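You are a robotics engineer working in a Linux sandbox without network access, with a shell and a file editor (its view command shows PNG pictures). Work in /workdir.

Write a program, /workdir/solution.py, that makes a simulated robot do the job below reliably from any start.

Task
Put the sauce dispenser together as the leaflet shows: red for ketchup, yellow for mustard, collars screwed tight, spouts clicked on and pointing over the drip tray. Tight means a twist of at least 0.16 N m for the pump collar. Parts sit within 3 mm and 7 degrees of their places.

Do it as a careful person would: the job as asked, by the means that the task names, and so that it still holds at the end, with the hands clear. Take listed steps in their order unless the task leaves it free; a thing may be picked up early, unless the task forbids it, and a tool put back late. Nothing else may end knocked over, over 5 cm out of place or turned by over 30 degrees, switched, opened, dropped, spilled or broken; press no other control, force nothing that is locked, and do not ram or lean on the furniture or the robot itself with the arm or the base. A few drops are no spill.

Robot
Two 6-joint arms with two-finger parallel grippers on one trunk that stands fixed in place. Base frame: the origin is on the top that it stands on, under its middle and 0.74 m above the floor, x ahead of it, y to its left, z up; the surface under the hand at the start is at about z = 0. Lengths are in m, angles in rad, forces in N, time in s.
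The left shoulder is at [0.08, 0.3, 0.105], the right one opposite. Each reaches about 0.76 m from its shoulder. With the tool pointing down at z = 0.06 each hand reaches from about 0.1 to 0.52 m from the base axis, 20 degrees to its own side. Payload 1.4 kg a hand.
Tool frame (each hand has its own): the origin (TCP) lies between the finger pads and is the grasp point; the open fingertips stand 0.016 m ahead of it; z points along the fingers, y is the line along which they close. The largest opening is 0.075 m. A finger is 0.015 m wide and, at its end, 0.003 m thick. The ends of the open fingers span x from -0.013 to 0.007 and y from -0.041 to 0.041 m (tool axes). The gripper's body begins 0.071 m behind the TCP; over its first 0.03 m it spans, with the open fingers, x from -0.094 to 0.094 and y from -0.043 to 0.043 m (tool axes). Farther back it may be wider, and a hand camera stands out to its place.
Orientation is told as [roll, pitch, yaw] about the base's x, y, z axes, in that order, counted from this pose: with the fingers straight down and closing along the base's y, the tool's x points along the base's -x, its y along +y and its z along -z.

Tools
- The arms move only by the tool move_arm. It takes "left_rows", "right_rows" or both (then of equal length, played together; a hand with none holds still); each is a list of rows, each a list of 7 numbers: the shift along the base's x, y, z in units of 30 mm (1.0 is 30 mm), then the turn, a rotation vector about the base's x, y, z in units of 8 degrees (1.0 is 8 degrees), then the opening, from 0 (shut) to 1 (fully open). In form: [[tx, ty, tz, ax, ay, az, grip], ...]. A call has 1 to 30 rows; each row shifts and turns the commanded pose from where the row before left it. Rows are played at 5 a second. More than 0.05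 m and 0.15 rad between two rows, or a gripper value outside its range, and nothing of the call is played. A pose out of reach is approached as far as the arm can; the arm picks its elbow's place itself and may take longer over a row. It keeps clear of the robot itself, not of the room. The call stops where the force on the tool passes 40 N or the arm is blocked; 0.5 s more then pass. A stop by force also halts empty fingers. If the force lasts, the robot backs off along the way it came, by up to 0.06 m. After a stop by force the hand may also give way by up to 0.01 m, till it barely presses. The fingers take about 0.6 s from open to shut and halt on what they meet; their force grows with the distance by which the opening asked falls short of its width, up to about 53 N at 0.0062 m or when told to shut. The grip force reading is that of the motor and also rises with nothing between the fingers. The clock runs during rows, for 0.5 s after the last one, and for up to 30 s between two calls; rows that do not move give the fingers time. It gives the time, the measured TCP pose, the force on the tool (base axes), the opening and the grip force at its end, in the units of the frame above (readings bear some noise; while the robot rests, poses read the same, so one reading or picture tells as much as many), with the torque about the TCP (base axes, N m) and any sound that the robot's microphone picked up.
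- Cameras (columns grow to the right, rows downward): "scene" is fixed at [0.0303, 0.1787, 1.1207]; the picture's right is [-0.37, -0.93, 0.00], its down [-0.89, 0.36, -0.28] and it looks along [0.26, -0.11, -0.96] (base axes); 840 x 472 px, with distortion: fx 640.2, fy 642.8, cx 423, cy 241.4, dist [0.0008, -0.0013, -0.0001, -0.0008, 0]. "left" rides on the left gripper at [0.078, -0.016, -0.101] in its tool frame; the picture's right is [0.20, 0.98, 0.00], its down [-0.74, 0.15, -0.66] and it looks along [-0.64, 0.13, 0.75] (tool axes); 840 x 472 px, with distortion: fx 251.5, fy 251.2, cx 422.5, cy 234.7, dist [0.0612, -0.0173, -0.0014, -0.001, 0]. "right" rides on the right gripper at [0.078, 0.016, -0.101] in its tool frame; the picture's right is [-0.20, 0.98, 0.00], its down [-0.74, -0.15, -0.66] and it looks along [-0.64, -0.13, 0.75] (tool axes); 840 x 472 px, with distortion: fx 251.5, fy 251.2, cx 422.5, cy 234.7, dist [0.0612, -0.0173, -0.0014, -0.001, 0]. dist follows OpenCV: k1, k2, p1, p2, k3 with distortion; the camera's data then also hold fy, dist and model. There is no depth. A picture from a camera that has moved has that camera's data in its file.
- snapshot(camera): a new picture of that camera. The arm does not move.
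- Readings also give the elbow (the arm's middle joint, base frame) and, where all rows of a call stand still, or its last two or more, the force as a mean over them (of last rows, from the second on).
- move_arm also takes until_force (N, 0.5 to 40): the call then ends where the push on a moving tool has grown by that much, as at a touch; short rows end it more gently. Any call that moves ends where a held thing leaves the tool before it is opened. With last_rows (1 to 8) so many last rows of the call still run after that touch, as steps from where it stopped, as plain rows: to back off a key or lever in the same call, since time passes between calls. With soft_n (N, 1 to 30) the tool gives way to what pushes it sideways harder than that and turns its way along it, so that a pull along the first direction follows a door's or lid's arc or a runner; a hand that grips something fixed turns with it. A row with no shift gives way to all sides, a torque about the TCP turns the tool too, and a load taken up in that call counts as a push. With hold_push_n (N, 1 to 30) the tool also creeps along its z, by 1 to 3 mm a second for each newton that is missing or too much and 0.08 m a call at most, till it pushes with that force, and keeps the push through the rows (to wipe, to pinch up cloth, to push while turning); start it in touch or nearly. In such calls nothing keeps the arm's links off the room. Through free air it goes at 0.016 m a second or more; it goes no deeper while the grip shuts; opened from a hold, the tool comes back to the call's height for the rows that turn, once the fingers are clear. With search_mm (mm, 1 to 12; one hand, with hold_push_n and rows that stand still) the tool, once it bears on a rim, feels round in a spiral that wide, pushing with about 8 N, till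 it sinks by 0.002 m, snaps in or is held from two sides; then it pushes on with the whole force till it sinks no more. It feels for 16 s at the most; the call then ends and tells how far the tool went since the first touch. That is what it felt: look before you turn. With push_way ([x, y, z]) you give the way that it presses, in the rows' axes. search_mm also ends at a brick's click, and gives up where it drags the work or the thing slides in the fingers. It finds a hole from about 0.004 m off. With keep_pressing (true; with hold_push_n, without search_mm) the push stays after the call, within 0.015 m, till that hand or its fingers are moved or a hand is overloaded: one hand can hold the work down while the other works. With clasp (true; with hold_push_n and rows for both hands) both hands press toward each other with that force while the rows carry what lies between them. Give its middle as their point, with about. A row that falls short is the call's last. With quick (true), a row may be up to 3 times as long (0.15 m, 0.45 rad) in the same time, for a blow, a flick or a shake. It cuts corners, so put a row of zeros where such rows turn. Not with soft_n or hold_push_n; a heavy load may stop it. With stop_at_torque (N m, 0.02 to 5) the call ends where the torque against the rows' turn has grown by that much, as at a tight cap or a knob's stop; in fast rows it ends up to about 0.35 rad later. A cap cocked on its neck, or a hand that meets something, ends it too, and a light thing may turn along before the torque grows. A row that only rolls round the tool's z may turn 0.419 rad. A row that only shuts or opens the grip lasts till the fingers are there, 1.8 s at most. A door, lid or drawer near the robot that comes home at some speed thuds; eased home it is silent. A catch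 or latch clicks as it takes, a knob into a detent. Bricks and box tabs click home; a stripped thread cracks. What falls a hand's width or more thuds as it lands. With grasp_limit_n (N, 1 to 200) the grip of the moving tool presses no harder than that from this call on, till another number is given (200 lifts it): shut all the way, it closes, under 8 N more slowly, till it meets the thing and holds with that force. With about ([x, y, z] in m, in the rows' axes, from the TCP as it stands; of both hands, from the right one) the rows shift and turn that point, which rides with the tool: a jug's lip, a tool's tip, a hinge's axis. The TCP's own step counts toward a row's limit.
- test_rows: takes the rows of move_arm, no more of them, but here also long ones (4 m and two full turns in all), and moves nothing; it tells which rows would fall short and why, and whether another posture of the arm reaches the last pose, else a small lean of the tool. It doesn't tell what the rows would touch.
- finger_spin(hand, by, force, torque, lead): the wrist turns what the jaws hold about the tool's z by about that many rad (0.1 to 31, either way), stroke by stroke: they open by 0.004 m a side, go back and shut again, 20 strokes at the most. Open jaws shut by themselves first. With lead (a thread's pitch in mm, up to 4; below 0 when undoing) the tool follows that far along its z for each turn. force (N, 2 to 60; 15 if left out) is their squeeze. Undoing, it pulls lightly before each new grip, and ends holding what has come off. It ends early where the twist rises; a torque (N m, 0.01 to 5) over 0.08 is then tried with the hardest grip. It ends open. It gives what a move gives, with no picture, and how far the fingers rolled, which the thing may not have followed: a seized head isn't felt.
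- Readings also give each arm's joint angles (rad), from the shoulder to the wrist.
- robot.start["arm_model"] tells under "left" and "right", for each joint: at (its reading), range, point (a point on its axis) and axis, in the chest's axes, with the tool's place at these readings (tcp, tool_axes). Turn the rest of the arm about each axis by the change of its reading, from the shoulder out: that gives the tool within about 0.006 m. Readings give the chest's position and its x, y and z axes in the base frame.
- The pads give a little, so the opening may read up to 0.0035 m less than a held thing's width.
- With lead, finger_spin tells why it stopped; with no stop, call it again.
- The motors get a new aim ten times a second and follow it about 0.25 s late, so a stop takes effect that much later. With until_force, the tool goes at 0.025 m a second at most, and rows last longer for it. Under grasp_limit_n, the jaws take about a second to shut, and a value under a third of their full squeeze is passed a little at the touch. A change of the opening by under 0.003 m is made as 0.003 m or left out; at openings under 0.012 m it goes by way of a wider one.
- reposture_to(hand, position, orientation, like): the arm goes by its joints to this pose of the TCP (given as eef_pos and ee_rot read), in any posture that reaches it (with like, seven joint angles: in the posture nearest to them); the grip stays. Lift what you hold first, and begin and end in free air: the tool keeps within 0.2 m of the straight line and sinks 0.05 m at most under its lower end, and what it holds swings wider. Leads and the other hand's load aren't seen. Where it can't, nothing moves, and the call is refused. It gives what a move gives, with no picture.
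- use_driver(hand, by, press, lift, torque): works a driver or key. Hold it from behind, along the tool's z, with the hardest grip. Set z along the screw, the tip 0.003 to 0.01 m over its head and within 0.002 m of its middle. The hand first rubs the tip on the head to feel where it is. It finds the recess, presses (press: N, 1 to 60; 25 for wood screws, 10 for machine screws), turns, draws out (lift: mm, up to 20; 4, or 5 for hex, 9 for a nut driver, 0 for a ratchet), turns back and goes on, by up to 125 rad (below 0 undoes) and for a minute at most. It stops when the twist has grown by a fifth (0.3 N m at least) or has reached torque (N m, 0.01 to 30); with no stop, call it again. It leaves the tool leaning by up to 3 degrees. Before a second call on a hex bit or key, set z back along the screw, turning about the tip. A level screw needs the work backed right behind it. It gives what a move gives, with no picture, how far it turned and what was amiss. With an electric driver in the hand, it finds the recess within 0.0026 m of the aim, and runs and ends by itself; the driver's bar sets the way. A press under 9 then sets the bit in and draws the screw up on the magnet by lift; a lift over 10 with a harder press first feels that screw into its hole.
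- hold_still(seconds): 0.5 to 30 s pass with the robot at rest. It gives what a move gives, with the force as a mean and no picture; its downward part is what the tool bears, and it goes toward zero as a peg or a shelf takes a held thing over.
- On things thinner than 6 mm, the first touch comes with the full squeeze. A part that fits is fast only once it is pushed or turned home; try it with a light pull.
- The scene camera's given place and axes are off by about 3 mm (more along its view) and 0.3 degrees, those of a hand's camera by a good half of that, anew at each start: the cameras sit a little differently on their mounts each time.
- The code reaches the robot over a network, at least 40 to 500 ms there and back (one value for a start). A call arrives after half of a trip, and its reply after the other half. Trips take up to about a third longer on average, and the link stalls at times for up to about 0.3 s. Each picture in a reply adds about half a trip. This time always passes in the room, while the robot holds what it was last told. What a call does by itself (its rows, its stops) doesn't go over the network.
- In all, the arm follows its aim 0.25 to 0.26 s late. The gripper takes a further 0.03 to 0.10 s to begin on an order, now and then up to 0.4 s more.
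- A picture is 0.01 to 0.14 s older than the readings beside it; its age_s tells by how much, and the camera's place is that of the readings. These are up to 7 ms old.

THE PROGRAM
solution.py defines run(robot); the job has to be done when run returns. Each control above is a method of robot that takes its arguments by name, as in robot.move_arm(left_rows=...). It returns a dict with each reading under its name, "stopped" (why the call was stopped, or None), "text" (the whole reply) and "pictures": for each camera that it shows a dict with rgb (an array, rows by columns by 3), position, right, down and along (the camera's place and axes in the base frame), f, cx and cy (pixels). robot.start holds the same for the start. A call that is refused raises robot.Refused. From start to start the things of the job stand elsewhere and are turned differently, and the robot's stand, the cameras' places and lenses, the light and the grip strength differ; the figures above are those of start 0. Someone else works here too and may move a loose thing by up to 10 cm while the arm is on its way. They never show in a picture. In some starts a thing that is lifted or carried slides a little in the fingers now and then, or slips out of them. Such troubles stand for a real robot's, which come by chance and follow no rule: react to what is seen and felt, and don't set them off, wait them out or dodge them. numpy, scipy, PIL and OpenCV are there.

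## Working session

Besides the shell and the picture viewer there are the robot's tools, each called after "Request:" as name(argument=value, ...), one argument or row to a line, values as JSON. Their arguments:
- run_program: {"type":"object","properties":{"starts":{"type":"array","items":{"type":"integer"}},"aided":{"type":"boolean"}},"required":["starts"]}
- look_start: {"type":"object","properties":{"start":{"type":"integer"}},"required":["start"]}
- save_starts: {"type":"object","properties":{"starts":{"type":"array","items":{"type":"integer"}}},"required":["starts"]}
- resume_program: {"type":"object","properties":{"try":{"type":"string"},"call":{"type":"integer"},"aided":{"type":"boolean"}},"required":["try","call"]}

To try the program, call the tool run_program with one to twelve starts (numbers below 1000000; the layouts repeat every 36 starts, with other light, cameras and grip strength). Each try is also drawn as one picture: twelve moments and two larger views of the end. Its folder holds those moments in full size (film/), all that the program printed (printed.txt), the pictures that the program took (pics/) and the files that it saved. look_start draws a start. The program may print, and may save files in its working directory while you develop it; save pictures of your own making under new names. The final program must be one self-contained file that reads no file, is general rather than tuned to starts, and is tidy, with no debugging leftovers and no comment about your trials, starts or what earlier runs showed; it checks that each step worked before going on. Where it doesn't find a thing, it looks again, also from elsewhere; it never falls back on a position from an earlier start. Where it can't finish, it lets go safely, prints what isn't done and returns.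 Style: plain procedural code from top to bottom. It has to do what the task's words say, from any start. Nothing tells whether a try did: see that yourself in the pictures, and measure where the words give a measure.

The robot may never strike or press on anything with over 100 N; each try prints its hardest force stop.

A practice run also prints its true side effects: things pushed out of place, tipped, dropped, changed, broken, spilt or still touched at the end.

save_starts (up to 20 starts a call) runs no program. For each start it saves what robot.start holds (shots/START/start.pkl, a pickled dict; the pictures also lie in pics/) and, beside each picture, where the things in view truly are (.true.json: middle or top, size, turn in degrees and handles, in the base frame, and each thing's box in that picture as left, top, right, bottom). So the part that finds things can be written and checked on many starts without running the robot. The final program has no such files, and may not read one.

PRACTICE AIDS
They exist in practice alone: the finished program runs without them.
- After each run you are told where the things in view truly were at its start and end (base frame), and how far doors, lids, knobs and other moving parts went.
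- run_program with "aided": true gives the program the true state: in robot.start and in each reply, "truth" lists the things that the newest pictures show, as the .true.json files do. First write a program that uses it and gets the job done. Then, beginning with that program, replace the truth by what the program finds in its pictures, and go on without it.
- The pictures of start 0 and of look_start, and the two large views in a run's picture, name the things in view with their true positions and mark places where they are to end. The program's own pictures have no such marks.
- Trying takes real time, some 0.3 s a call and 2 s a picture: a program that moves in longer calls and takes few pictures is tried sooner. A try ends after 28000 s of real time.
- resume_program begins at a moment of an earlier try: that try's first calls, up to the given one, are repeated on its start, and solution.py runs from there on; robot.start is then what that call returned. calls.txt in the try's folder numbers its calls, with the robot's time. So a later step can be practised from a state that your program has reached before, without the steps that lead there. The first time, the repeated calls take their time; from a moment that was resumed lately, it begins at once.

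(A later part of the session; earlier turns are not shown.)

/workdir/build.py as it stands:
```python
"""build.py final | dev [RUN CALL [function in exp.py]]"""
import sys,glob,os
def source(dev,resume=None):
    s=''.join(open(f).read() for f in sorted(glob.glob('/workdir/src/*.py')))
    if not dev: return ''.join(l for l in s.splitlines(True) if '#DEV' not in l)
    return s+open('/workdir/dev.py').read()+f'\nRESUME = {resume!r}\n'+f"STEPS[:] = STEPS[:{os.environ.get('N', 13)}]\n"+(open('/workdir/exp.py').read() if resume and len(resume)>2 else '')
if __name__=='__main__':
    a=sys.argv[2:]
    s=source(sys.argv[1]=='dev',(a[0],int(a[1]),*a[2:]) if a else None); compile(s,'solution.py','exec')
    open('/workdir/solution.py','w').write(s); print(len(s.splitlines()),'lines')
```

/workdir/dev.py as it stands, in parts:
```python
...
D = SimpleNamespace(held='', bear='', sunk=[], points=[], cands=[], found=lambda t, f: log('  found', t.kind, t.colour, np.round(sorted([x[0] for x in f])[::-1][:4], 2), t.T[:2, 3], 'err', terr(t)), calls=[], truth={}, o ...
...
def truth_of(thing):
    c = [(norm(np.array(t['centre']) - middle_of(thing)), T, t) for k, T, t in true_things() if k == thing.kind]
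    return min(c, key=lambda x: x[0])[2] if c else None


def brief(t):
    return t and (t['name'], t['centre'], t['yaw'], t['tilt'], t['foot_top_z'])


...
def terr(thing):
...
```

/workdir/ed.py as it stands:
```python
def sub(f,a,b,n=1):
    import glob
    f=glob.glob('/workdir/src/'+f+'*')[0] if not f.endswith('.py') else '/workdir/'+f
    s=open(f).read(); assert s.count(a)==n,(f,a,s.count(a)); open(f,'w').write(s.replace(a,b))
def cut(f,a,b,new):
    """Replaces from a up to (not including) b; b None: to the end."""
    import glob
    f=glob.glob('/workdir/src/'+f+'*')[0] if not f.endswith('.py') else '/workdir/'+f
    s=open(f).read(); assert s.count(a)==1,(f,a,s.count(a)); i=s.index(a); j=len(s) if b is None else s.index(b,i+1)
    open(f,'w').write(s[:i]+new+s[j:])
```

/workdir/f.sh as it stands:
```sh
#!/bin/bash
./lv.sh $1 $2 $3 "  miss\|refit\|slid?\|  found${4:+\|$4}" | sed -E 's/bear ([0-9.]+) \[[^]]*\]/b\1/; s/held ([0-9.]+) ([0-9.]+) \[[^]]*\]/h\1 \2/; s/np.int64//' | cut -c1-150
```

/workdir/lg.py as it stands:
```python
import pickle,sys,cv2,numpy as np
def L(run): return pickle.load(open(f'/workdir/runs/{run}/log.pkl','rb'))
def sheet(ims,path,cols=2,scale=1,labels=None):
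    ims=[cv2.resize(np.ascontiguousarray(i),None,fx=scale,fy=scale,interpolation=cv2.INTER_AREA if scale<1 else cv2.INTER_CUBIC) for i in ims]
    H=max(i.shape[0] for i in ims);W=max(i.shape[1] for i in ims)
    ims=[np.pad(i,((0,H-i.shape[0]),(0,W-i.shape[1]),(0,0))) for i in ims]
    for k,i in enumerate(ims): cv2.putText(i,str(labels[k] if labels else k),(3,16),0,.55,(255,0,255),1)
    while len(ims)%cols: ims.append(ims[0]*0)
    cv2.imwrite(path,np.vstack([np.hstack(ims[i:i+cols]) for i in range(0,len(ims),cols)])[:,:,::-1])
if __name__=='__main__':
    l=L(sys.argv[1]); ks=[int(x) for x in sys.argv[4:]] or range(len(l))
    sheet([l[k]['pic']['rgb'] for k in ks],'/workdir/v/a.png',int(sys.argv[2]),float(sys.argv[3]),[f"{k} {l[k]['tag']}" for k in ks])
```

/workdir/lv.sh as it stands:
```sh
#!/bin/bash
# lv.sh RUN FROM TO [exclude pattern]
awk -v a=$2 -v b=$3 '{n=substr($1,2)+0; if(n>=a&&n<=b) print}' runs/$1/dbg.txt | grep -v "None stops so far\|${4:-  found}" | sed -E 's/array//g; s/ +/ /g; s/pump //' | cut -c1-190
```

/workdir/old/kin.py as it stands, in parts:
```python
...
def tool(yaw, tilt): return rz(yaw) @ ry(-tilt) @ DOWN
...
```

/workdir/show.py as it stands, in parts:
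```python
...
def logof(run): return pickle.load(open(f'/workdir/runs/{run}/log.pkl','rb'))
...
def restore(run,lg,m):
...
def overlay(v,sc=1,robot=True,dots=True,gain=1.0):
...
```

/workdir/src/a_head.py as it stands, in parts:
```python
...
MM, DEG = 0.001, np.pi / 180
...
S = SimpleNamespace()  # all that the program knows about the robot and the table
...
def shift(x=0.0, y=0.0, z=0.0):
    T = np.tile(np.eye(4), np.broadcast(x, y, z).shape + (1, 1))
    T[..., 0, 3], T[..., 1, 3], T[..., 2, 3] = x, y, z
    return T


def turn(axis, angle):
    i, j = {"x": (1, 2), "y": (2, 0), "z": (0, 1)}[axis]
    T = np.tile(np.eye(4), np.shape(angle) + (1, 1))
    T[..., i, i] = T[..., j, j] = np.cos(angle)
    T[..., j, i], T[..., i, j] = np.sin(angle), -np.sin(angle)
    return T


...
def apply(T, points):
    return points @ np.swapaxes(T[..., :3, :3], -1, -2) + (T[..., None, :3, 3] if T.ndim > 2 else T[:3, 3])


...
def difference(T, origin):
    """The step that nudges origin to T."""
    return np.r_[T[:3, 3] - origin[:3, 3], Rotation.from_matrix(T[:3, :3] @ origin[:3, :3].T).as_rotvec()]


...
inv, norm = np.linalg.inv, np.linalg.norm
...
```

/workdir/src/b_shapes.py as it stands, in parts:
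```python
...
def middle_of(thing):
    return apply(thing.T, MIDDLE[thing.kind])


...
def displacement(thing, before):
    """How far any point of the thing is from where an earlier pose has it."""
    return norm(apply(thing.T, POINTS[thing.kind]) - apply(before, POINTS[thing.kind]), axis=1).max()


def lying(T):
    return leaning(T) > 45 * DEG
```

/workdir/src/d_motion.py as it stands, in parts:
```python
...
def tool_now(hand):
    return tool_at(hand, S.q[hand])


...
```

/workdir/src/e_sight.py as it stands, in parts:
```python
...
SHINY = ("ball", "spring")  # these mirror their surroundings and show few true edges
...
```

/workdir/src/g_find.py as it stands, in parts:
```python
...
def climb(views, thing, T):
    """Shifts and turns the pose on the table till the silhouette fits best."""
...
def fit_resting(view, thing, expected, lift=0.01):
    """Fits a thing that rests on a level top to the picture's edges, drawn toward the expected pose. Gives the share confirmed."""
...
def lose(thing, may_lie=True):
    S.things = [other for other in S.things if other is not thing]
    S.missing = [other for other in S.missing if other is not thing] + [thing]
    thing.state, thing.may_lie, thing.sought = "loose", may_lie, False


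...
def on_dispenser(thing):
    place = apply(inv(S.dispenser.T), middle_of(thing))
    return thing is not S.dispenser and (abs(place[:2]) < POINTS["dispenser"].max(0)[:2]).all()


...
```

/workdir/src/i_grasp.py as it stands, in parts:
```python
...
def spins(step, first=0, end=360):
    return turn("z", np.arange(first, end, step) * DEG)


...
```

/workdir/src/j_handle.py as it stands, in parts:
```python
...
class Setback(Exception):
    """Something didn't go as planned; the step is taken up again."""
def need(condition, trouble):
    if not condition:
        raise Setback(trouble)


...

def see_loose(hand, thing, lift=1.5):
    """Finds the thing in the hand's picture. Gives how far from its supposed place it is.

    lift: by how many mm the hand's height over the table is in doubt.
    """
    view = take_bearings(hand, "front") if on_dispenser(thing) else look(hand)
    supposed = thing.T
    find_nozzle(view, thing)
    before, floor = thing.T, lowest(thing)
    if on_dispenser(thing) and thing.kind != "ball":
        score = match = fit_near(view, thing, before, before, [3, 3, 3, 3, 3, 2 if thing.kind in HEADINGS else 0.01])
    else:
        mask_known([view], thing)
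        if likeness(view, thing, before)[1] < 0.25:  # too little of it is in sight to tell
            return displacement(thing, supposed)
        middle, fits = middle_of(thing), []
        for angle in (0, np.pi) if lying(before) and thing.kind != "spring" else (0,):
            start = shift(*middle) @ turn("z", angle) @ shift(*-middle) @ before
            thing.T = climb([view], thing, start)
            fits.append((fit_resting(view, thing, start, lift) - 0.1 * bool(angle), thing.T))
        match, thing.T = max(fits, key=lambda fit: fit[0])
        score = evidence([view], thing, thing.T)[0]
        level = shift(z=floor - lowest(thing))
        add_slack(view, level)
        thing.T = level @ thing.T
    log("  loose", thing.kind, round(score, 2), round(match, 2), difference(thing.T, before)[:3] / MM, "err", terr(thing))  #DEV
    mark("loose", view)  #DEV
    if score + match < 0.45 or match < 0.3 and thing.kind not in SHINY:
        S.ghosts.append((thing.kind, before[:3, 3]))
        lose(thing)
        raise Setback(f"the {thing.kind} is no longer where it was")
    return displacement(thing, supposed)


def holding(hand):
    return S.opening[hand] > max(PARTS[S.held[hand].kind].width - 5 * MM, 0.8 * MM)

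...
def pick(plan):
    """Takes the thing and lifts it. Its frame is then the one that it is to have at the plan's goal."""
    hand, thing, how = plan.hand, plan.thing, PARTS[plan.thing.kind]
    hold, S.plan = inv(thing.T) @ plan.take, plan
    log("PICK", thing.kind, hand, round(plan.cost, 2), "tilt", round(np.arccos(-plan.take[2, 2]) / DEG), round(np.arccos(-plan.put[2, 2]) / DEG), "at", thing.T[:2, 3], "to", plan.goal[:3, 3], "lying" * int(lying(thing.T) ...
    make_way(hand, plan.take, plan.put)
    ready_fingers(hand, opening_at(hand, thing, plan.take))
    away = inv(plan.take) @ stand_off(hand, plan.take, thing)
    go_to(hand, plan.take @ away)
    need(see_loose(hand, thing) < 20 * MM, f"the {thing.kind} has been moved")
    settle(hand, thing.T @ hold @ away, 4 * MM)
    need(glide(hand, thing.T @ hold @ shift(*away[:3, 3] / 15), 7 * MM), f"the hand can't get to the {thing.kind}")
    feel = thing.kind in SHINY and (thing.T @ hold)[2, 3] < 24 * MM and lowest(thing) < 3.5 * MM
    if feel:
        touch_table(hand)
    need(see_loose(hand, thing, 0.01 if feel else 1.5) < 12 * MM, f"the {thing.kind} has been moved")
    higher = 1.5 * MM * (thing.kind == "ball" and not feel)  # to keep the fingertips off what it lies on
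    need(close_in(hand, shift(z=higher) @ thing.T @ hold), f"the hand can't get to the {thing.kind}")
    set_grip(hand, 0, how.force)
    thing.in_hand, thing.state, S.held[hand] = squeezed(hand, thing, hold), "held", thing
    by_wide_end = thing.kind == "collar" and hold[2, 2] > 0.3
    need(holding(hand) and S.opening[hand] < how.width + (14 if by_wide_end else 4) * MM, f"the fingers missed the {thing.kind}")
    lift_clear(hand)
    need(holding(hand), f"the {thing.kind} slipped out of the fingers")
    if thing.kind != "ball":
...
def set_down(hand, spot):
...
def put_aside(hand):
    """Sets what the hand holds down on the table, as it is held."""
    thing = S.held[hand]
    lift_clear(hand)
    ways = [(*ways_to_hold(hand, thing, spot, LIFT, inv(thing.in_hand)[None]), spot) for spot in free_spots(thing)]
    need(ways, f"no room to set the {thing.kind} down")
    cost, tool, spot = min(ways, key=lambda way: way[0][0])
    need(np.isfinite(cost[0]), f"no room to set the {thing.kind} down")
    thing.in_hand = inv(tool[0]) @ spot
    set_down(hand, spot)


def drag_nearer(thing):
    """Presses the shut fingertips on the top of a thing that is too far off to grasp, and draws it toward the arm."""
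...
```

View /workdir/v/a.png

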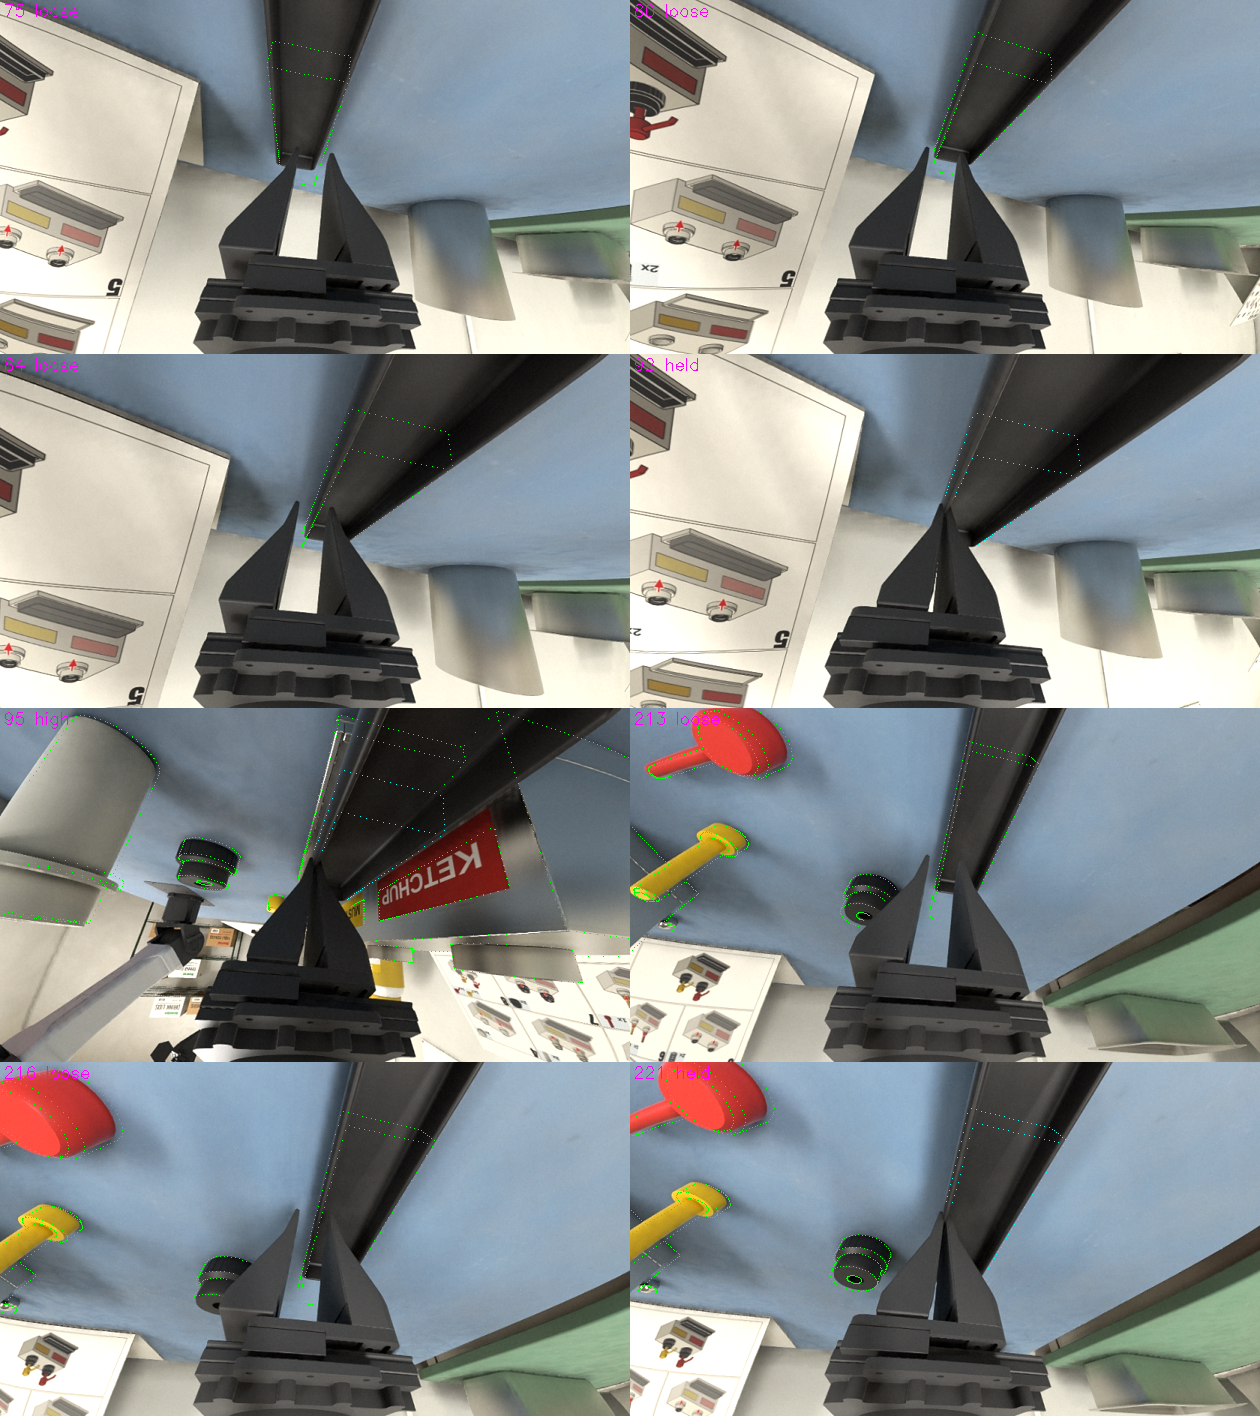

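```bash
cd /workdir; ./f.sh 037_start52 60 130 "  slid"
```

```text
[70 136s] calibration [0.84 0.83 0.8 0. 0.43 0.81 0. 0.93 0.85 0.81 0.79 0.82 0.83 0.84 0.83 0.72 0.82 0.83 0.8 ]
[70 136s] {'left': (([-0.04, -0.45, -0.01, 0.95, 0.16, 0.53]), ([ 3.4, 3. , -2.2, 1.9, 1.6, 0.3])), 'right': (([ 0.35, -0.2 , -0.09, -3. , -0.44, -4.7
[70 136s] MAP [] missing []
[71 136s] PICK tray left 2.43 tilt 27 27 at [0.642 0.328] to [0.324 0.045 0.005] 
[75 161s] loose tray 0.41 0.41 [ 8.292 -32.906 -0. ] err [45.5 19.2 1.2 3.3]
[75 161s] SETBACK the tray has been moved
[76 161s] PICK tray left 4.65 tilt 30 30 at [0.651 0.295] to [0.324 0.045 0.005] 
[80 166s] loose tray 0.49 0.63 [ 0.243 -4.1 -0. ] err [45.7 15.1 1.2 0.8]
[84 170s] loose tray 0.44 0.46 [-1.791 1.203 0. ] err [44. 16.3 1.2 0.7]
[92 177s] lifted 1.9 h0.44 0.54 err [46.1 14.3 2.9 0.3]
[104 199s] lined 2 4 0.4 b0.67 h0.44 0.54 rel (([ 1.2, -49. , 4.5]), 11)
[110 204s] touch [46.4, 43.9, 43.8, 42.7] [-8.3 -3.4 9.8] (([ 1.2, -48.9, 3.9]), 9) ('drip tray', [0.324, 0.083, 0.029], 90.0, 9, [0.008, 0.05])
[118 216s] walls None None None
```

```bash
cd /workdir; cat > e.py <<'EOF'
from ed import *
sub('j','''def see_loose(hand, thing, lift=1.5):''','''def look_alikes(thing):
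    """The thing's pose, and then those that a close picture may mistake for it."""
    middle = middle_of(thing)
    if thing.kind == "tray":
        return thing.T @ shift(np.array([0, -20, 20, -45, 45, -80, 80]) * MM)
    ends = 2 if lying(thing.T) and thing.kind != "spring" else 1
    return shift(*middle) @ spins(360 // ends) @ shift(*-middle) @ thing.T


def see_loose(hand, thing, lift=1.5):''')
cut('j','''        middle, fits = middle_of(thing), []
''','''        match, thing.T = max(fits''','''        fits = []
        for start in look_alikes(thing):
            thing.T = climb([view], thing, start)
            expected = start if displacement(thing, start) < 12 * MM else thing.T
            fits.append((fit_resting(view, thing, expected, lift) - 0.1 * bool(fits), thing.T))
        D.fits = [(round(m, 2), difference(T, before)[:2] / MM) for m, T in fits]  #DEV
''')
EOF
python3 e.py; cat > t.py <<'EOF'
from show import *
import sys,time
def test(run,ns,kind):
    lg=logof(run)
    for n in ns:
        m=[m for m in lg['views'] if m['n']==n][-1]; v=restore(run,lg,m)
        t=min((t for t in S.things if t.kind==kind),key=lambda t:norm(middle_of(t)-apply(v.T,np.array([0,0,.13]))))
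        globals()['look']=lambda h: v
        import show; show.look=lambda h:v
        t0=time.time()
        try: d=see_loose(v.camera,t)
        except Setback as e: print(e)
        print(n,round(time.time()-t0,1),D.fits)
test('037_start52',[75,80,84,213,216],'tray')
EOF
python3 t.py
```

```text
[0 0s]   loose tray 0.71 0.75 [-32.646 -12.047   0.   ] err [12.9  7.1  1.3  0.8]
75 0.5 [(np.float64(0.75), array([-32.646, -12.047])), (np.float64(0.65), array([-32.646, -12.047])), (np.float64(0.64), array([-32.674, -12.055])), (np.float64(0.64), array([-32.676, -12.057])), (np.float64(0.68), array([-33.378, -12.227])), (np.float64(0.64), array([-32.676, -12.053])), (np.float64(0.65), array([-32.671, -12.054]))]
[0 0s]   loose tray 0.67 0.86 [-36.888  -9.628   0.   ] err [8.9 5.4 1.3 0.7]
80 0.4 [(np.float64(0.86), array([-36.888,  -9.628])), (np.float64(0.75), array([-36.889,  -9.624])), (np.float64(0.75), array([-36.887,  -9.63 ])), (np.float64(0.81), array([-44.068, -11.564])), (np.float64(0.74), array([-36.912,  -9.633])), (np.float64(0.74), array([-36.841,  -9.611])), (np.float64(0.75), array([-36.825,  -9.613]))]
[0 0s]   loose tray 0.64 0.83 [-41.313 -10.994   0.   ] err [2.6 5.3 1.3 0.6]
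84 0.6 [(np.float64(0.83), array([-41.313, -10.994])), (np.float64(0.74), array([-41.318, -10.989])), (np.float64(0.74), array([-41.316, -11.002])), (np.float64(0.73), array([-42.638, -11.34 ])), (np.float64(0.62), array([-38.177, -10.149])), (np.float64(0.73), array([-41.32 , -10.994])), (np.float64(0.76), array([-41.309, -10.987]))]
[0 0s]   loose tray 0.71 0.81 [-26.032   0.107   0.   ] err [23.8  1.7  1.3 -0.2]
213 0.4 [(np.float64(0.81), array([-26.032,   0.107])), (np.float64(0.53), array([-20.262,   0.093])), (np.float64(0.71), array([-26.032,   0.107])), (np.float64(0.71), array([-26.019,   0.11 ])), (np.float64(0.71), array([-26.108,   0.109])), (np.float64(0.71), array([-26.044,   0.112])), (np.float64(0.71), array([-26.108,   0.109]))]
[0 0s]   loose tray 0.69 0.74 [-29.062   0.036   0.   ] err [20.7  2.   1.3 -0.1]
216 0.5 [(np.float64(0.74), array([-29.062,   0.036])), (np.float64(0.41), array([-20.611,   0.043])), (np.float64(0.64), array([-29.062,   0.036])), (np.float64(0.64), array([-29.062,   0.036])), (np.float64(0.63), array([-29.055,   0.039])), (np.float64(0.62), array([-29.062,   0.036])), (np.float64(0.63), array([-29.055,   0.037]))]
```

```bash
cd /workdir; cat > e.py <<'EOF'
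from ed import *
cut('j','def look_alikes(thing):','def see_loose(hand','')
sub('j','''        fits = []
        for start in look_alikes(thing):
''','''        middle, fits = middle_of(thing), []
        for angle in (0, np.pi) if lying(before) and thing.kind != "spring" else (0,):
            start = shift(*middle) @ turn("z", angle) @ shift(*-middle) @ before
''')
sub('j','- 0.1 * bool(fits), thing.T))','- 0.1 * bool(angle), thing.T))')
EOF
python3 e.py; cat >> t.py <<'EOF'
EOF
python3 - <<'EOF'
from show import *
import show
run='037_start52'; lg=logof(run); ims=[]
for n in (213,216):
    m=[m for m in lg['views'] if m['n']==n][-1]; v=restore(run,lg,m)
    t=next(t for t in S.things if t.kind=='tray'); show.look=lambda h:v
    print(t.T[:3,3], brief(truth_of(t)), tool_now(v.camera)[:3,3], S.slack)
    see_loose(v.camera,t); ims.append(overlay(v,1.5,False))
sheet(ims,'v/a.png',1,1,['213','216'])
EOF
./f.sh 037_start52 190 225 "  slid"
```

```text
[0.319 0.481 0.   ] ('drip tray', [0.269, 0.479, 0.011], 180.0, 0, [0.0, 0.022]) [0.289 0.456 0.072] {'left': array([[1., 0., 0., 0.],
       [0., 1., 0., 0.],
       [0., 0., 1., 0.],
       [0., 0., 0., 1.]]), 'right': array([[1., 0., 0., 0.],
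       [0., 1., 0., 0.],
       [0., 0., 1., 0.],
       [0., 0., 0., 1.]])}
[0 0s]   loose tray 0.71 0.81 [-26.032   0.107   0.   ] err [23.8  1.7  1.3 -0.2]
[0.319 0.481 0.   ] ('drip tray', [0.269, 0.479, 0.011], 180.0, 0, [0.0, 0.022]) [0.288 0.456 0.031] {'left': array([[1.   , 0.   , 0.   , 0.   ],
       [0.   , 1.   , 0.   , 0.   ],
       [0.   , 0.   , 1.   , 0.001],
       [0.   , 0.   , 0.   , 1.   ]]), 'right': array([[1., 0., 0., 0.],
       [0., 1., 0., 0.],
       [0., 0., 1., 0.],
       [0., 0., 0., 1.]])}
[0 0s]   loose tray 0.69 0.74 [-29.062   0.036   0.   ] err [20.7  2.   1.3 -0.1]
[190 287s] walls None None None
[192 289s] SETBACK the tray won't go into its recess
[207 314s] set down [32.9, 28.5, 27.5, 27.1, 26.3] [ 0.319 0.479 -0.001]
[210 317s] PICK tray left 1.78 tilt 3 3 at [0.319 0.479] to [0.324 0.045 0.005] 
[213 320s] loose tray 0.54 0.59 [-0.396 1.21 0. ] err [49.9 1.6 1.3 -0.1]
[216 324s] loose tray 0.5 0.47 [-0.16 0.37 0. ] err [49.7 2. 1.3 -0. ]
[221 328s] lifted 2.0 h0.08 0.55 err [49.8 1.3 1. 0.3]
```

View /workdir/v/a.png

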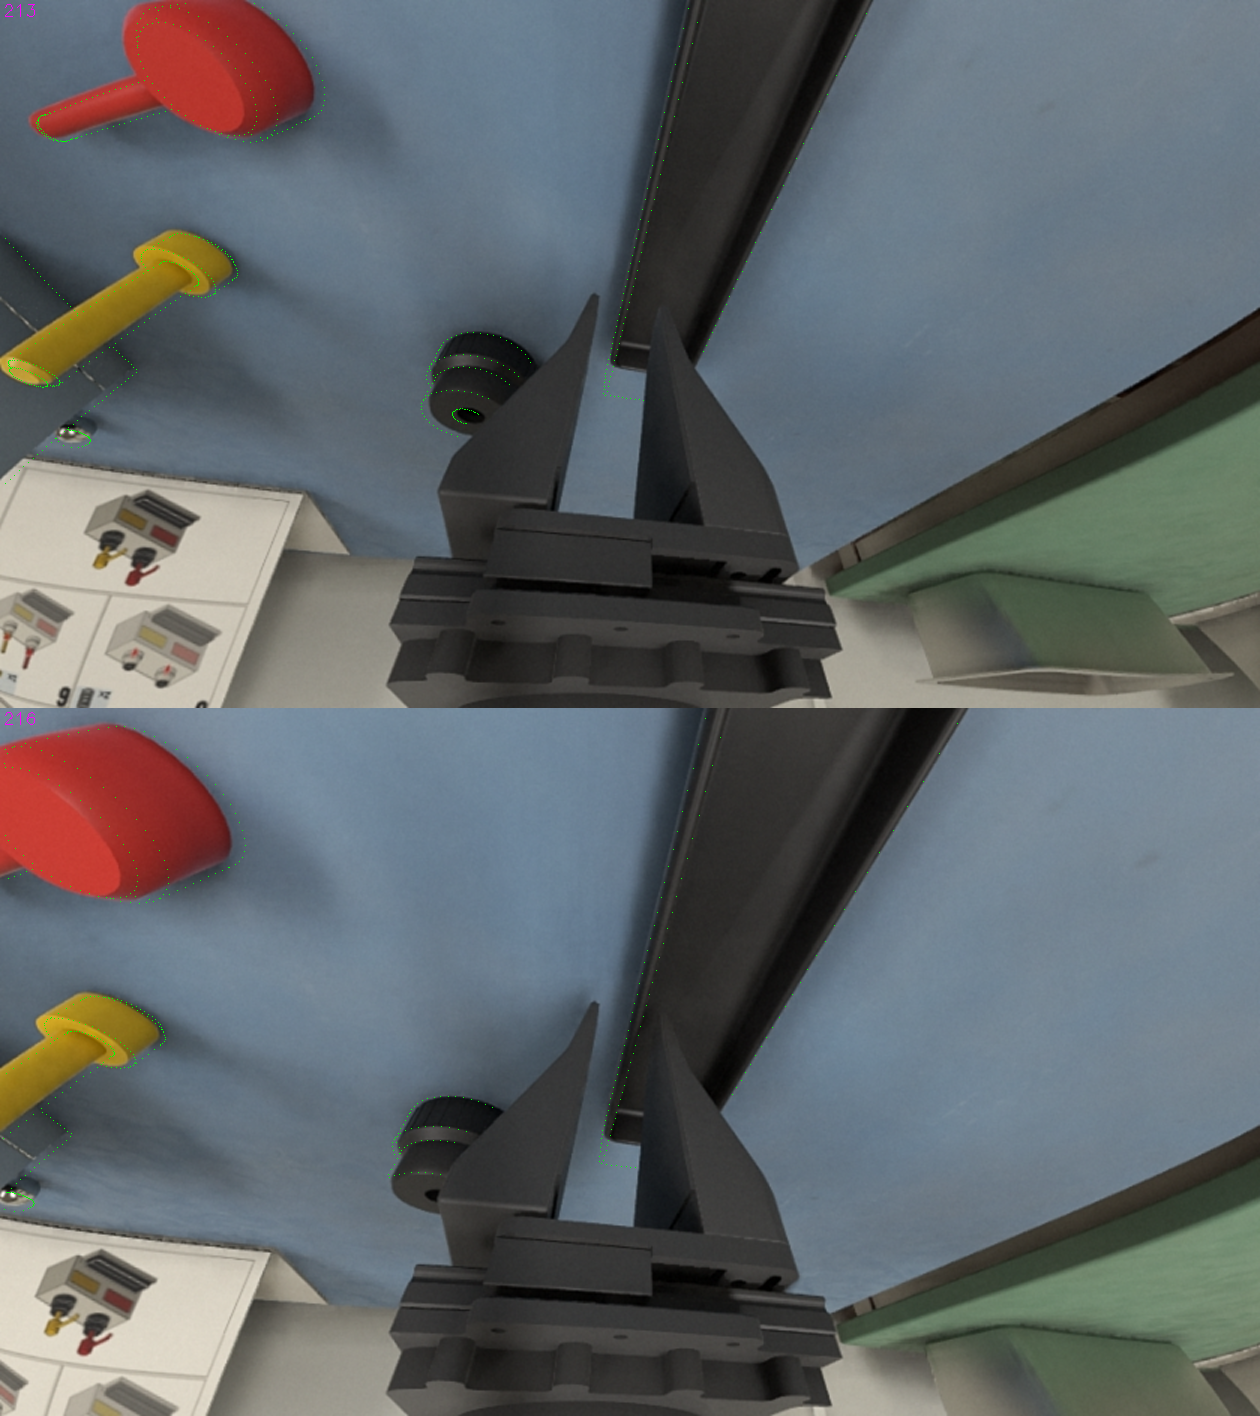

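```bash
cd /workdir; cat > e.py <<'EOF'
from ed import *
sub('j','''def see_loose(hand, thing, lift=1.5):
    """Finds the thing in the hand's picture. Gives how far from its supposed place it is.
''','''def see_loose(hand, thing, within, lift=1.5):
    """Finds the thing in the hand's picture; it has to be within that distance of its supposed place.
''')
sub('j','''            return displacement(thing, supposed)
        middle''','''            return need(displacement(thing, supposed) < within, f"the {thing.kind} has been moved")
        middle''')
sub('j','''        raise Setback(f"the {thing.kind} is no longer where it was")
    return displacement(thing, supposed)
''','''        raise Setback(f"the {thing.kind} is no longer where it was")
    if displacement(thing, supposed) > within:
        if thing.kind == "tray" or match < 0.6 and thing.kind not in SHINY:  # it takes a view of the whole to be sure
            lose(thing)
        raise Setback(f"the {thing.kind} has been moved")
''')
sub('j','''    need(see_loose(hand, thing) < 20 * MM, f"the {thing.kind} has been moved")
''','''    see_loose(hand, thing, 20 * MM)
''',2)
sub('j','''    need(see_loose(hand, thing, 0.01 if feel else 1.5) < 12 * MM, f"the {thing.kind} has been moved")
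''','''    see_loose(hand, thing, 12 * MM, 0.01 if feel else 1.5)
''')
sub('j','''    thing.in_hand = inv(tool[0]) @ spot
    set_down(hand, spot)
''','''    thing.in_hand = inv(tool[0]) @ spot
    set_down(hand, spot)
    if thing.kind not in SHINY:
        lose(thing)
''')
sub('j','"""Sets what the hand holds down on the table, as it is held."""','"""Sets what the hand holds down on the table, as it is held, to be found afresh."""')
EOF
python3 e.py; ./f.sh 037_start75 940 990; ./f.sh 037_start45 155 340 "  sunk\|  high\|  lined\|  lowered" | head -50
```

```text
[945 1406s] set down [32.3, 30.1, 26.6, 25.3, 25.2, 25.0] [ 0.198 -0.003 0.003]
[948 1409s] PICK spout left 1.7 tilt 33 33 at [ 0.198 -0.003] to [0.404 0.135 0.164] 
[953 1420s] loose spout 0.65 0.74 [ 2.322 -8.175 0. ] err [-0.6 -4. -0. -0.1]
[957 1425s] loose spout 0.55 0.7 [-0.174 0.234 0. ] err [ 9.1 19.3 -0. 43.8]
[957 1425s] SETBACK the spout has been moved
[960 1428s] PICK spout right 3.06 tilt 45 45 at [ 0.2 -0.011] to [0.404 0.135 0.164] 
[965 1439s] loose spout 0.57 0.63 [0.61 4.269 0. ] err [ 6.1 9.1 -0. 18.2]
[965 1439s] SETBACK the spout has been moved
[969 1442s] PICK spout left 2.76 tilt 36 36 at [ 0.201 -0.007] to [0.404 0.135 0.164] 
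[974 1453s] loose spout 0.61 0.74 [ 1.823 -4.689 0. ] err [ 1.8 -4. -0. 0.3]
[974 1453s] SETBACK the spout has been moved
[975 1453s] PICK spout right 3.76 tilt 42 42 at [ 0.203 -0.011] to [0.404 0.135 0.164] 
[981 1465s] loose spout 0.56 0.55 [0.675 2.781 0. ] err [ 2. -1.7 -0. -0.8]
[985 1470s] loose spout 0.61 0.69 [-6.262 2.243 0. ] err [-3.4 1.4 -0. 1.3]
[989 1474s] lifted 32.0 h0.32 0.67 err [-5.6 0.8 0.4 -1.7]
[161 325s] seated 0.79 [ 0.144 0.251 0.11 -0.088 -0.215 0. ] b0.82 ('barrel', [0.279, 0.073, 0.078], -169.0, 0, [0.029, 0.126])
[161 325s] DONE barrel red
[162 325s] PICK barrel left 1.65 tilt 30 30 at [0.527 0.085] to [0.395 0.101 0.031] 
[165 331s] loose barrel 0.33 0.23 [-9.141 0.38 0. ] err [-8.3 0.1 -0.5]
[165 331s] SETBACK the barrel is no longer where it was
[243 494s] PICK barrel left 1.85 tilt 36 36 at [0.528 0.079] to [0.395 0.101 0.031] 
[249 511s] loose barrel 0.3 0.28 [-11.611 6.669 0. ] err [-9.9 0.2 -0.5]
[249 511s] SETBACK the barrel is no longer where it was
[327 675s] PICK barrel right 2.1 tilt 42 42 at [0.513 0.072] to [0.395 0.101 0.031] 
[332 689s] loose barrel 0.32 0.44 [-0.248 8.833 0. ] err [-13.7 -4.2 -0.5]
[336 695s] loose barrel 0.38 0.79 [11.411 4.25 0. ] err [-2.3 0.1 -0.5]
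[336 695s] SETBACK the barrel has been moved
[339 699s] PICK barrel left 2.14 tilt 48 48 at [0.524 0.085] to [0.395 0.101 0.031] 
```

```bash
cd /workdir; python3 show.py 037_start75 953 957 965 974 -s 0.85 -c 2; cp v/a.png v/b.png; python3 show.py 037_start45 165 249 332 336 -s 0.85 -c 2 -g 1.2
```

```text
(no output)
```

View /workdir/v/b.png

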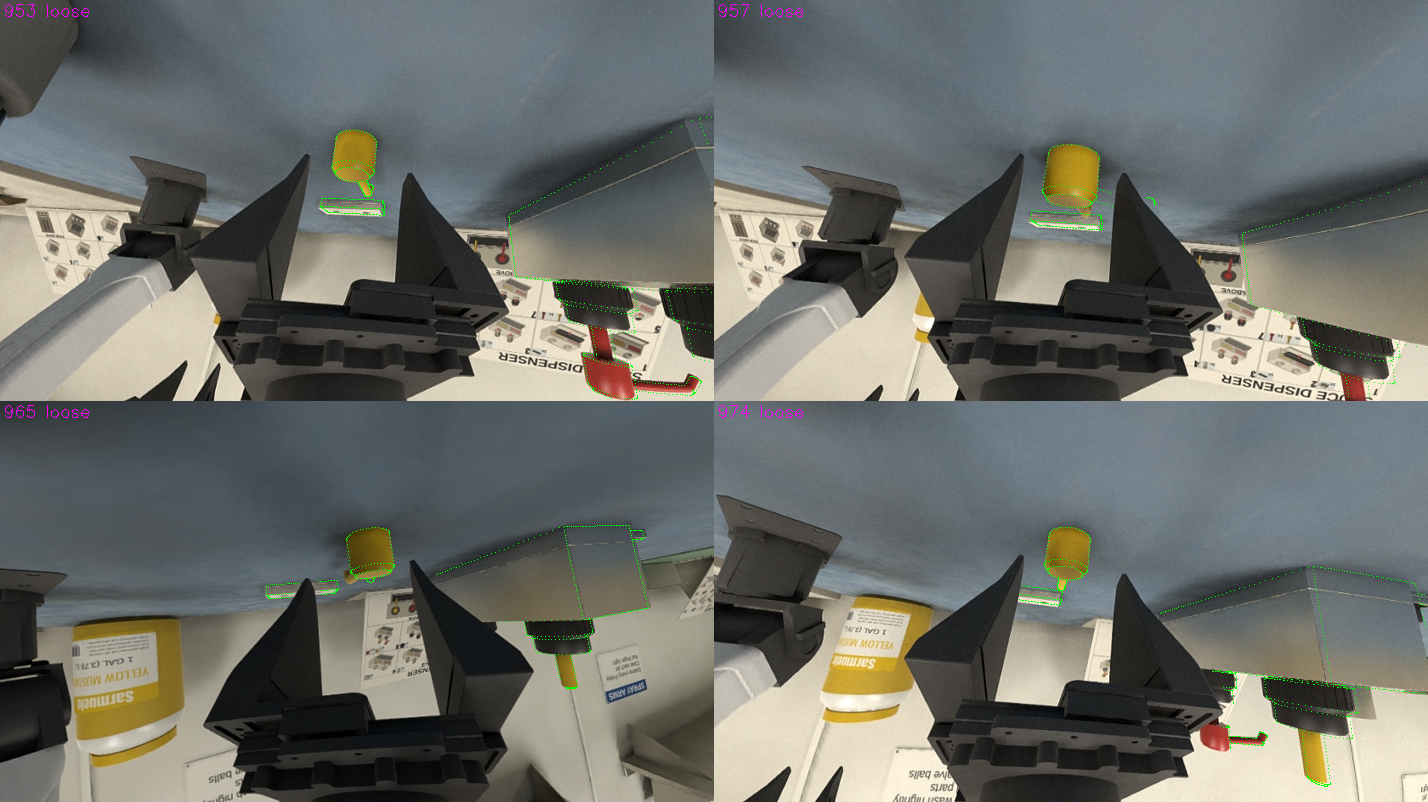

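View /workdir/v/a.png

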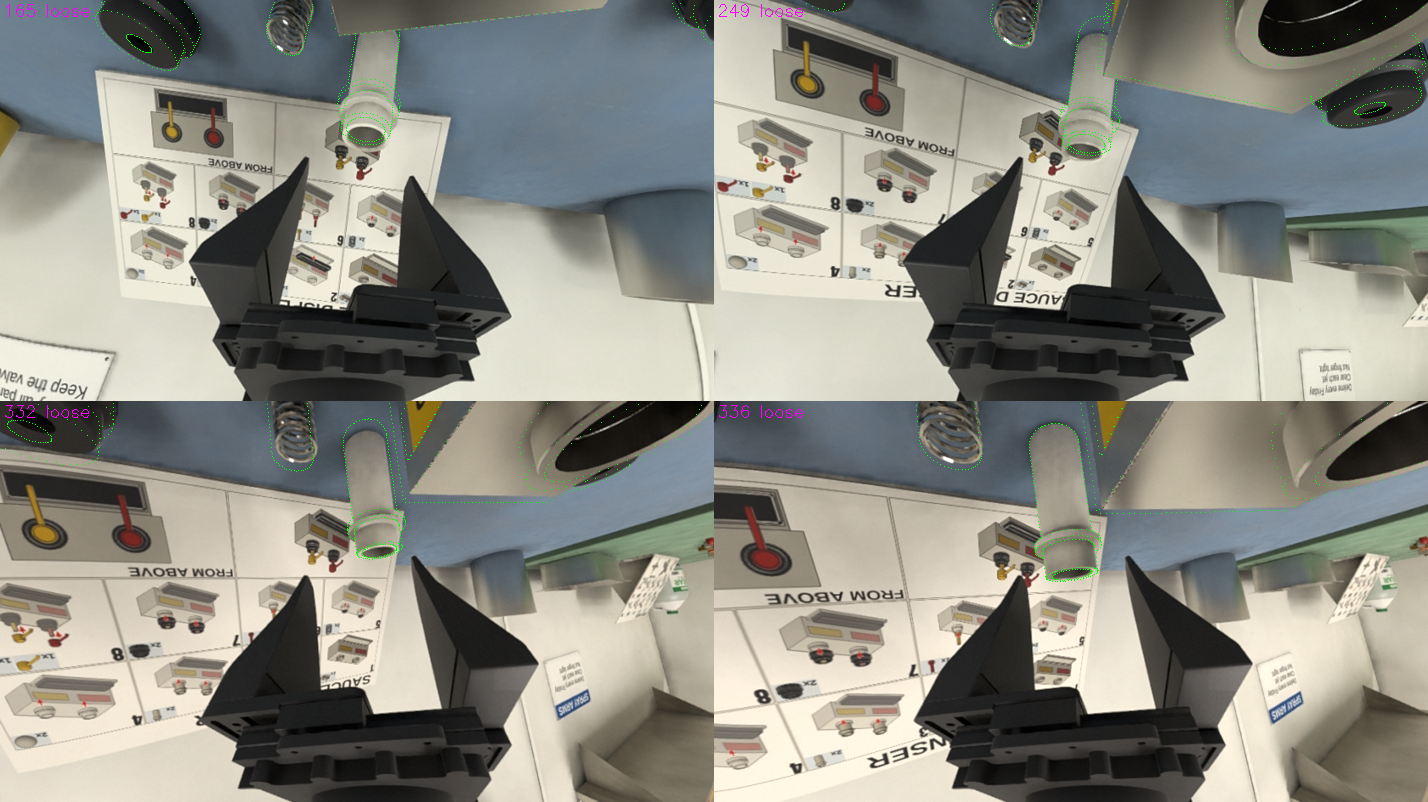

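```bash
cd /workdir; cat > e.py <<'EOF'
from ed import *
cut('j','''            thing.T = climb([view], thing, start)
''','''        D.fits =''','''            for first in [climb([view], thing, start)] + [start] * (thing.kind not in SHINY):
                thing.T = first
                expected = start if displacement(thing, start) < 12 * MM else first
                fits.append((fit_resting(view, thing, expected, lift) - 0.1 * bool(angle), thing.T))
''')
EOF
python3 e.py; cat > t.py <<'EOF'
from show import *
import show,re,io,glob,os,sys
D.out=io.StringIO()
rows=[]
for d in sorted(glob.glob('runs/03[67]_*')):
    run=os.path.basename(d); lg=logof(run)
    for l in open(d+'/dbg.txt'):
        g=re.match(r'\[(\d+) .*?\]\s+loose (\w+) ([-\d.]+) ([-\d.]+) \[(.*?)\]',l)
        if not g or g[2] in SHINY or float(g[4])>0.68: continue
        n=int(g[1]); ms=[m for m in lg['views'] if m['n']==n and m['tag']=='loose']
        if not ms: continue
        v=restore(run,lg,ms[-1]); show.look=lambda h:v
        c=[t for t in S.things if t.kind==g[2] and t.state=='loose']
        if not c: continue
        t=min(c,key=lambda t:norm(middle_of(t)-tool_now(v.camera)[:3,3]))
        if on_dispenser(t): continue
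        t.T=shift(*-np.array(g[5].split(),float)*MM)@t.T
        D.fits=[];D.nozzle=None
        try: see_loose(v.camera,t,1); r=''
        except Setback as e: r=str(e)
        print(run,n,g[2],g[4],[float(f[0]) for f in D.fits],terr(t),r,D.nozzle and np.round(D.nozzle,2))
EOF
python3 t.py | cut -c1-150
```

```text
036_start37 75 tray 0.51 [0.8, 0.68] [-1.   1.8  1.3 -0.5]  None
036_start38 142 tray 0.44 [0.39, 0.45] [ 0.1 -0.6  1.3 -2.5]  None
036_start38 241 barrel 0.55 [0.56, 0.56] [-1.2  0.9 -0.5]  None
036_start38 482 collar 0.66 [0.7, 0.27] [-4.9  2.8 -0. ]  None
036_start38 486 collar 0.66 [0.69, 0.69] [-4.6  1.7  0. ]  None
036_start38 655 collar 0.63 [0.63, 0.63] [-1.3 -2.4  0. ]  None
036_start38 659 collar 0.58 [0.58, 0.58] [-0.8 -2.3  0. ]  None
036_start38 819 spout 0.58 [0.68, 0.68] [ 0.1  4.1 -0.   0.2]  [-0.67  0.54 -5.  ]
036_start38 823 spout 0.64 [0.65, 0.51] [-2.3  1.2 -0.   0.5]  [0.46 0.46 0.  ]
036_start38 866 spout 0.62 [0.64, 0.62] [-3.  -3.2  0.   0.7]  [ 0.37  0.41 -1.  ]
036_start39 80 tray 0.6 [0.59, 0.6] [-3.9 -0.2  1.3 -0.3]  None
036_start39 889 collar 0.61 [0.59, 0.6] [-1.8 -2.2  0. ]  None
036_start41 894 spout 0.62 [0.61, 0.62] [-0.9  6.3  0.  -0.1]  [ 0.38  0.38 -1.  ]
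036_start42 75 tray 0.66 [0.64, 0.71] [-3.5 -1.5  1.3 -1.1]  None
036_start42 127 barrel 0.62 [0.62, 0.63] [-3.4  1.6 -0.5]  None
036_start42 131 barrel 0.58 [0.58, 0.58] [-3.7  0.8 -0.5]  None
036_start42 453 collar 0.64 [0.65, 0.65] [-6.1  0.6  0. ]  None
036_start42 620 collar 0.66 [0.65, 0.65] [-4.4 -0.2  0. ]  None
036_start44 171 barrel 0.63 [0.52, 0.86] [-1.9 -0.3 -0.5]  None
036_start44 528 collar 0.67 [0.67, 0.67] [-1.8  2.5  0. ]  None
036_start44 903 spout 0.61 [0.64, 0.64] [ -62.9   16.2   -0.  -135.4]  [  0.   0. -22.]
036_start44 929 spout 0.62 [0.74, 0.75] [-2.6  1.8  0.  -0.3]  [  -0.18    0.59 -147.  ]
036_start44 933 spout 0.65 [0.79, 0.79] [-1.8 -0.3  0.  -0.1]  [ -0.06   0.28 -73.  ]
036_start44 943 spout 0.32 [0.44, 0.41] [10.  22.6 -0.  20.1]  [  0.33   0.53 -31.  ]
036_start48 737 collar 0.64 [0.66, 0.66] [0.  0.8 0. ]  None
036_start48 769 collar 0.68 [0.67, 0.67] [-0.2  1.8  0. ]  None
036_start48 773 collar 0.68 [0.69, 0.68] [-0.7  2.   0. ]  None
036_start76 517 collar 0.68 [0.68, 0.68] [-2.3  2.   0. ]  None
036_start76 704 collar 0.65 [0.65, 0.65] [-3.5 -0.8  0. ]  None
036_start76 889 spout 0.66 [0.67, 0.67] [-3.2 -5.2 -0.  -1.2]  [0.42 0.42 1.  ]
037_start45 78 tray 0.64 [0.66, 0.65] [ 2.4 -3.8  1.3 -0.1]  None
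037_start45 165 barrel 0.23 [0.27, 0.89] [ 0.3  1.2 -0.5]  None
037_start45 249 barrel 0.28 [0.34, 0.28] [-7.7  0.6 -0.5]  None
037_start45 332 barrel 0.44 [0.41, 0.21] [-14.1  -4.3  -0.5]  None
037_start52 75 tray 0.41 [0.75, 0.17] [12.9  7.1  1.3  0.8]  None
037_start52 80 tray 0.63 [0.84, 0.61] [9.2 5.5 1.3 0.7]  None
037_start52 84 tray 0.46 [0.82, 0.46] [2.2 5.1 1.3 0.6]  None
037_start52 213 tray 0.59 [0.81, 0.59] [22.3  1.7  1.3 -0.2]  None
037_start52 216 tray 0.47 [0.74, 0.49] [20.8  2.   1.3 -0.1]  None
037_start52 319 tray 0.48 [0.11, 0.4] [-2.4 52.6  1.3 -0.8] the tray is no longer where it was None
037_start52 322 tray 0.48 [0.45, 0.48] [-2.2 52.9  1.3  0.4]  None
037_start52 419 tray 0.6 [0.86, 0.6] [11.9 16.4  1.3  0.4]  None
037_start52 422 tray 0.52 [0.73, 0.52] [13.3 18.   1.3  0.4]  None
037_start52 557 tray 0.57 [0.79, 0.63] [-14.3  14.    1.3   0.1]  None
037_start52 560 tray 0.63 [0.67, 0.67] [-36.3  35.1   1.3   0.3]  None
037_start52 659 tray 0.53 [0.96, 0.52] [-1.3  2.3  1.3  0.1]  None
037_start52 768 tray 0.6 [0.89, 0.61] [ 1.9  1.5  1.3 -0.6]  None
037_start52 771 tray 0.51 [0.85, 0.54] [ 0.3  2.   1.3 -0.6]  None
037_start54 415 collar 0.65 [0.65, 0.65] [-0.9  4.1  0. ]  None
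037_start54 838 spout 0.65 [0.65, 0.65] [-2.   4.3 -0.   0.5]  [ 0.4   0.41 -1.  ]
037_start57 78 tray 0.65 [0.67, 0.67] [-0.3 -1.8  1.3 -0.3]  None
037_start57 127 barrel 0.68 [0.66, 0.68] [-0.  -1.6 -0.5]  None
037_start75 78 tray 0.67 [0.64, 0.67] [-3.   0.7  1.3 -0. ]  None
037_start75 107 tray 0.64 [0.65, 0.65] [-0.7 -1.8  1.3  0. ]  None
037_start75 693 collar 0.68 [0.69, 0.69] [ 0.2 -0.7  0. ]  None
037_start75 874 spout 0.62 [0.61, 0.62] [-0.3  0.  -0.   1.9]  [ -0.   0. -30.]
037_start75 965 spout 0.63 [0.65, 0.66] [ 3.8  8.1 -0.  15.2]  [-0.  0.  2.]
037_start75 981 spout 0.55 [0.69, 0.69] [-0.6 -0.4 -0.  -0.3]  [-0.15 -0.11  2.  ]
037_start83 412 collar 0.68 [0.67, 0.67] [-3.5  1.5  0. ]  None
037_start84 150 barrel 0.29 [0.35, 0.89] [-0.1  0.7 -0.5]  None
037_start84 502 plunger 0.68 [0.68, 0.65] [-5.1 -2.2  0. ]  None
037_start84 531 plunger 0.49 [0.5, 0.95] [-2.1 -1.   0. ]  None
037_start84 1069 spout 0.65 [0.65, 0.65] [ 2.1 -0.2 -0.  -0.2]  [0.41 0.41 0.  ]
```

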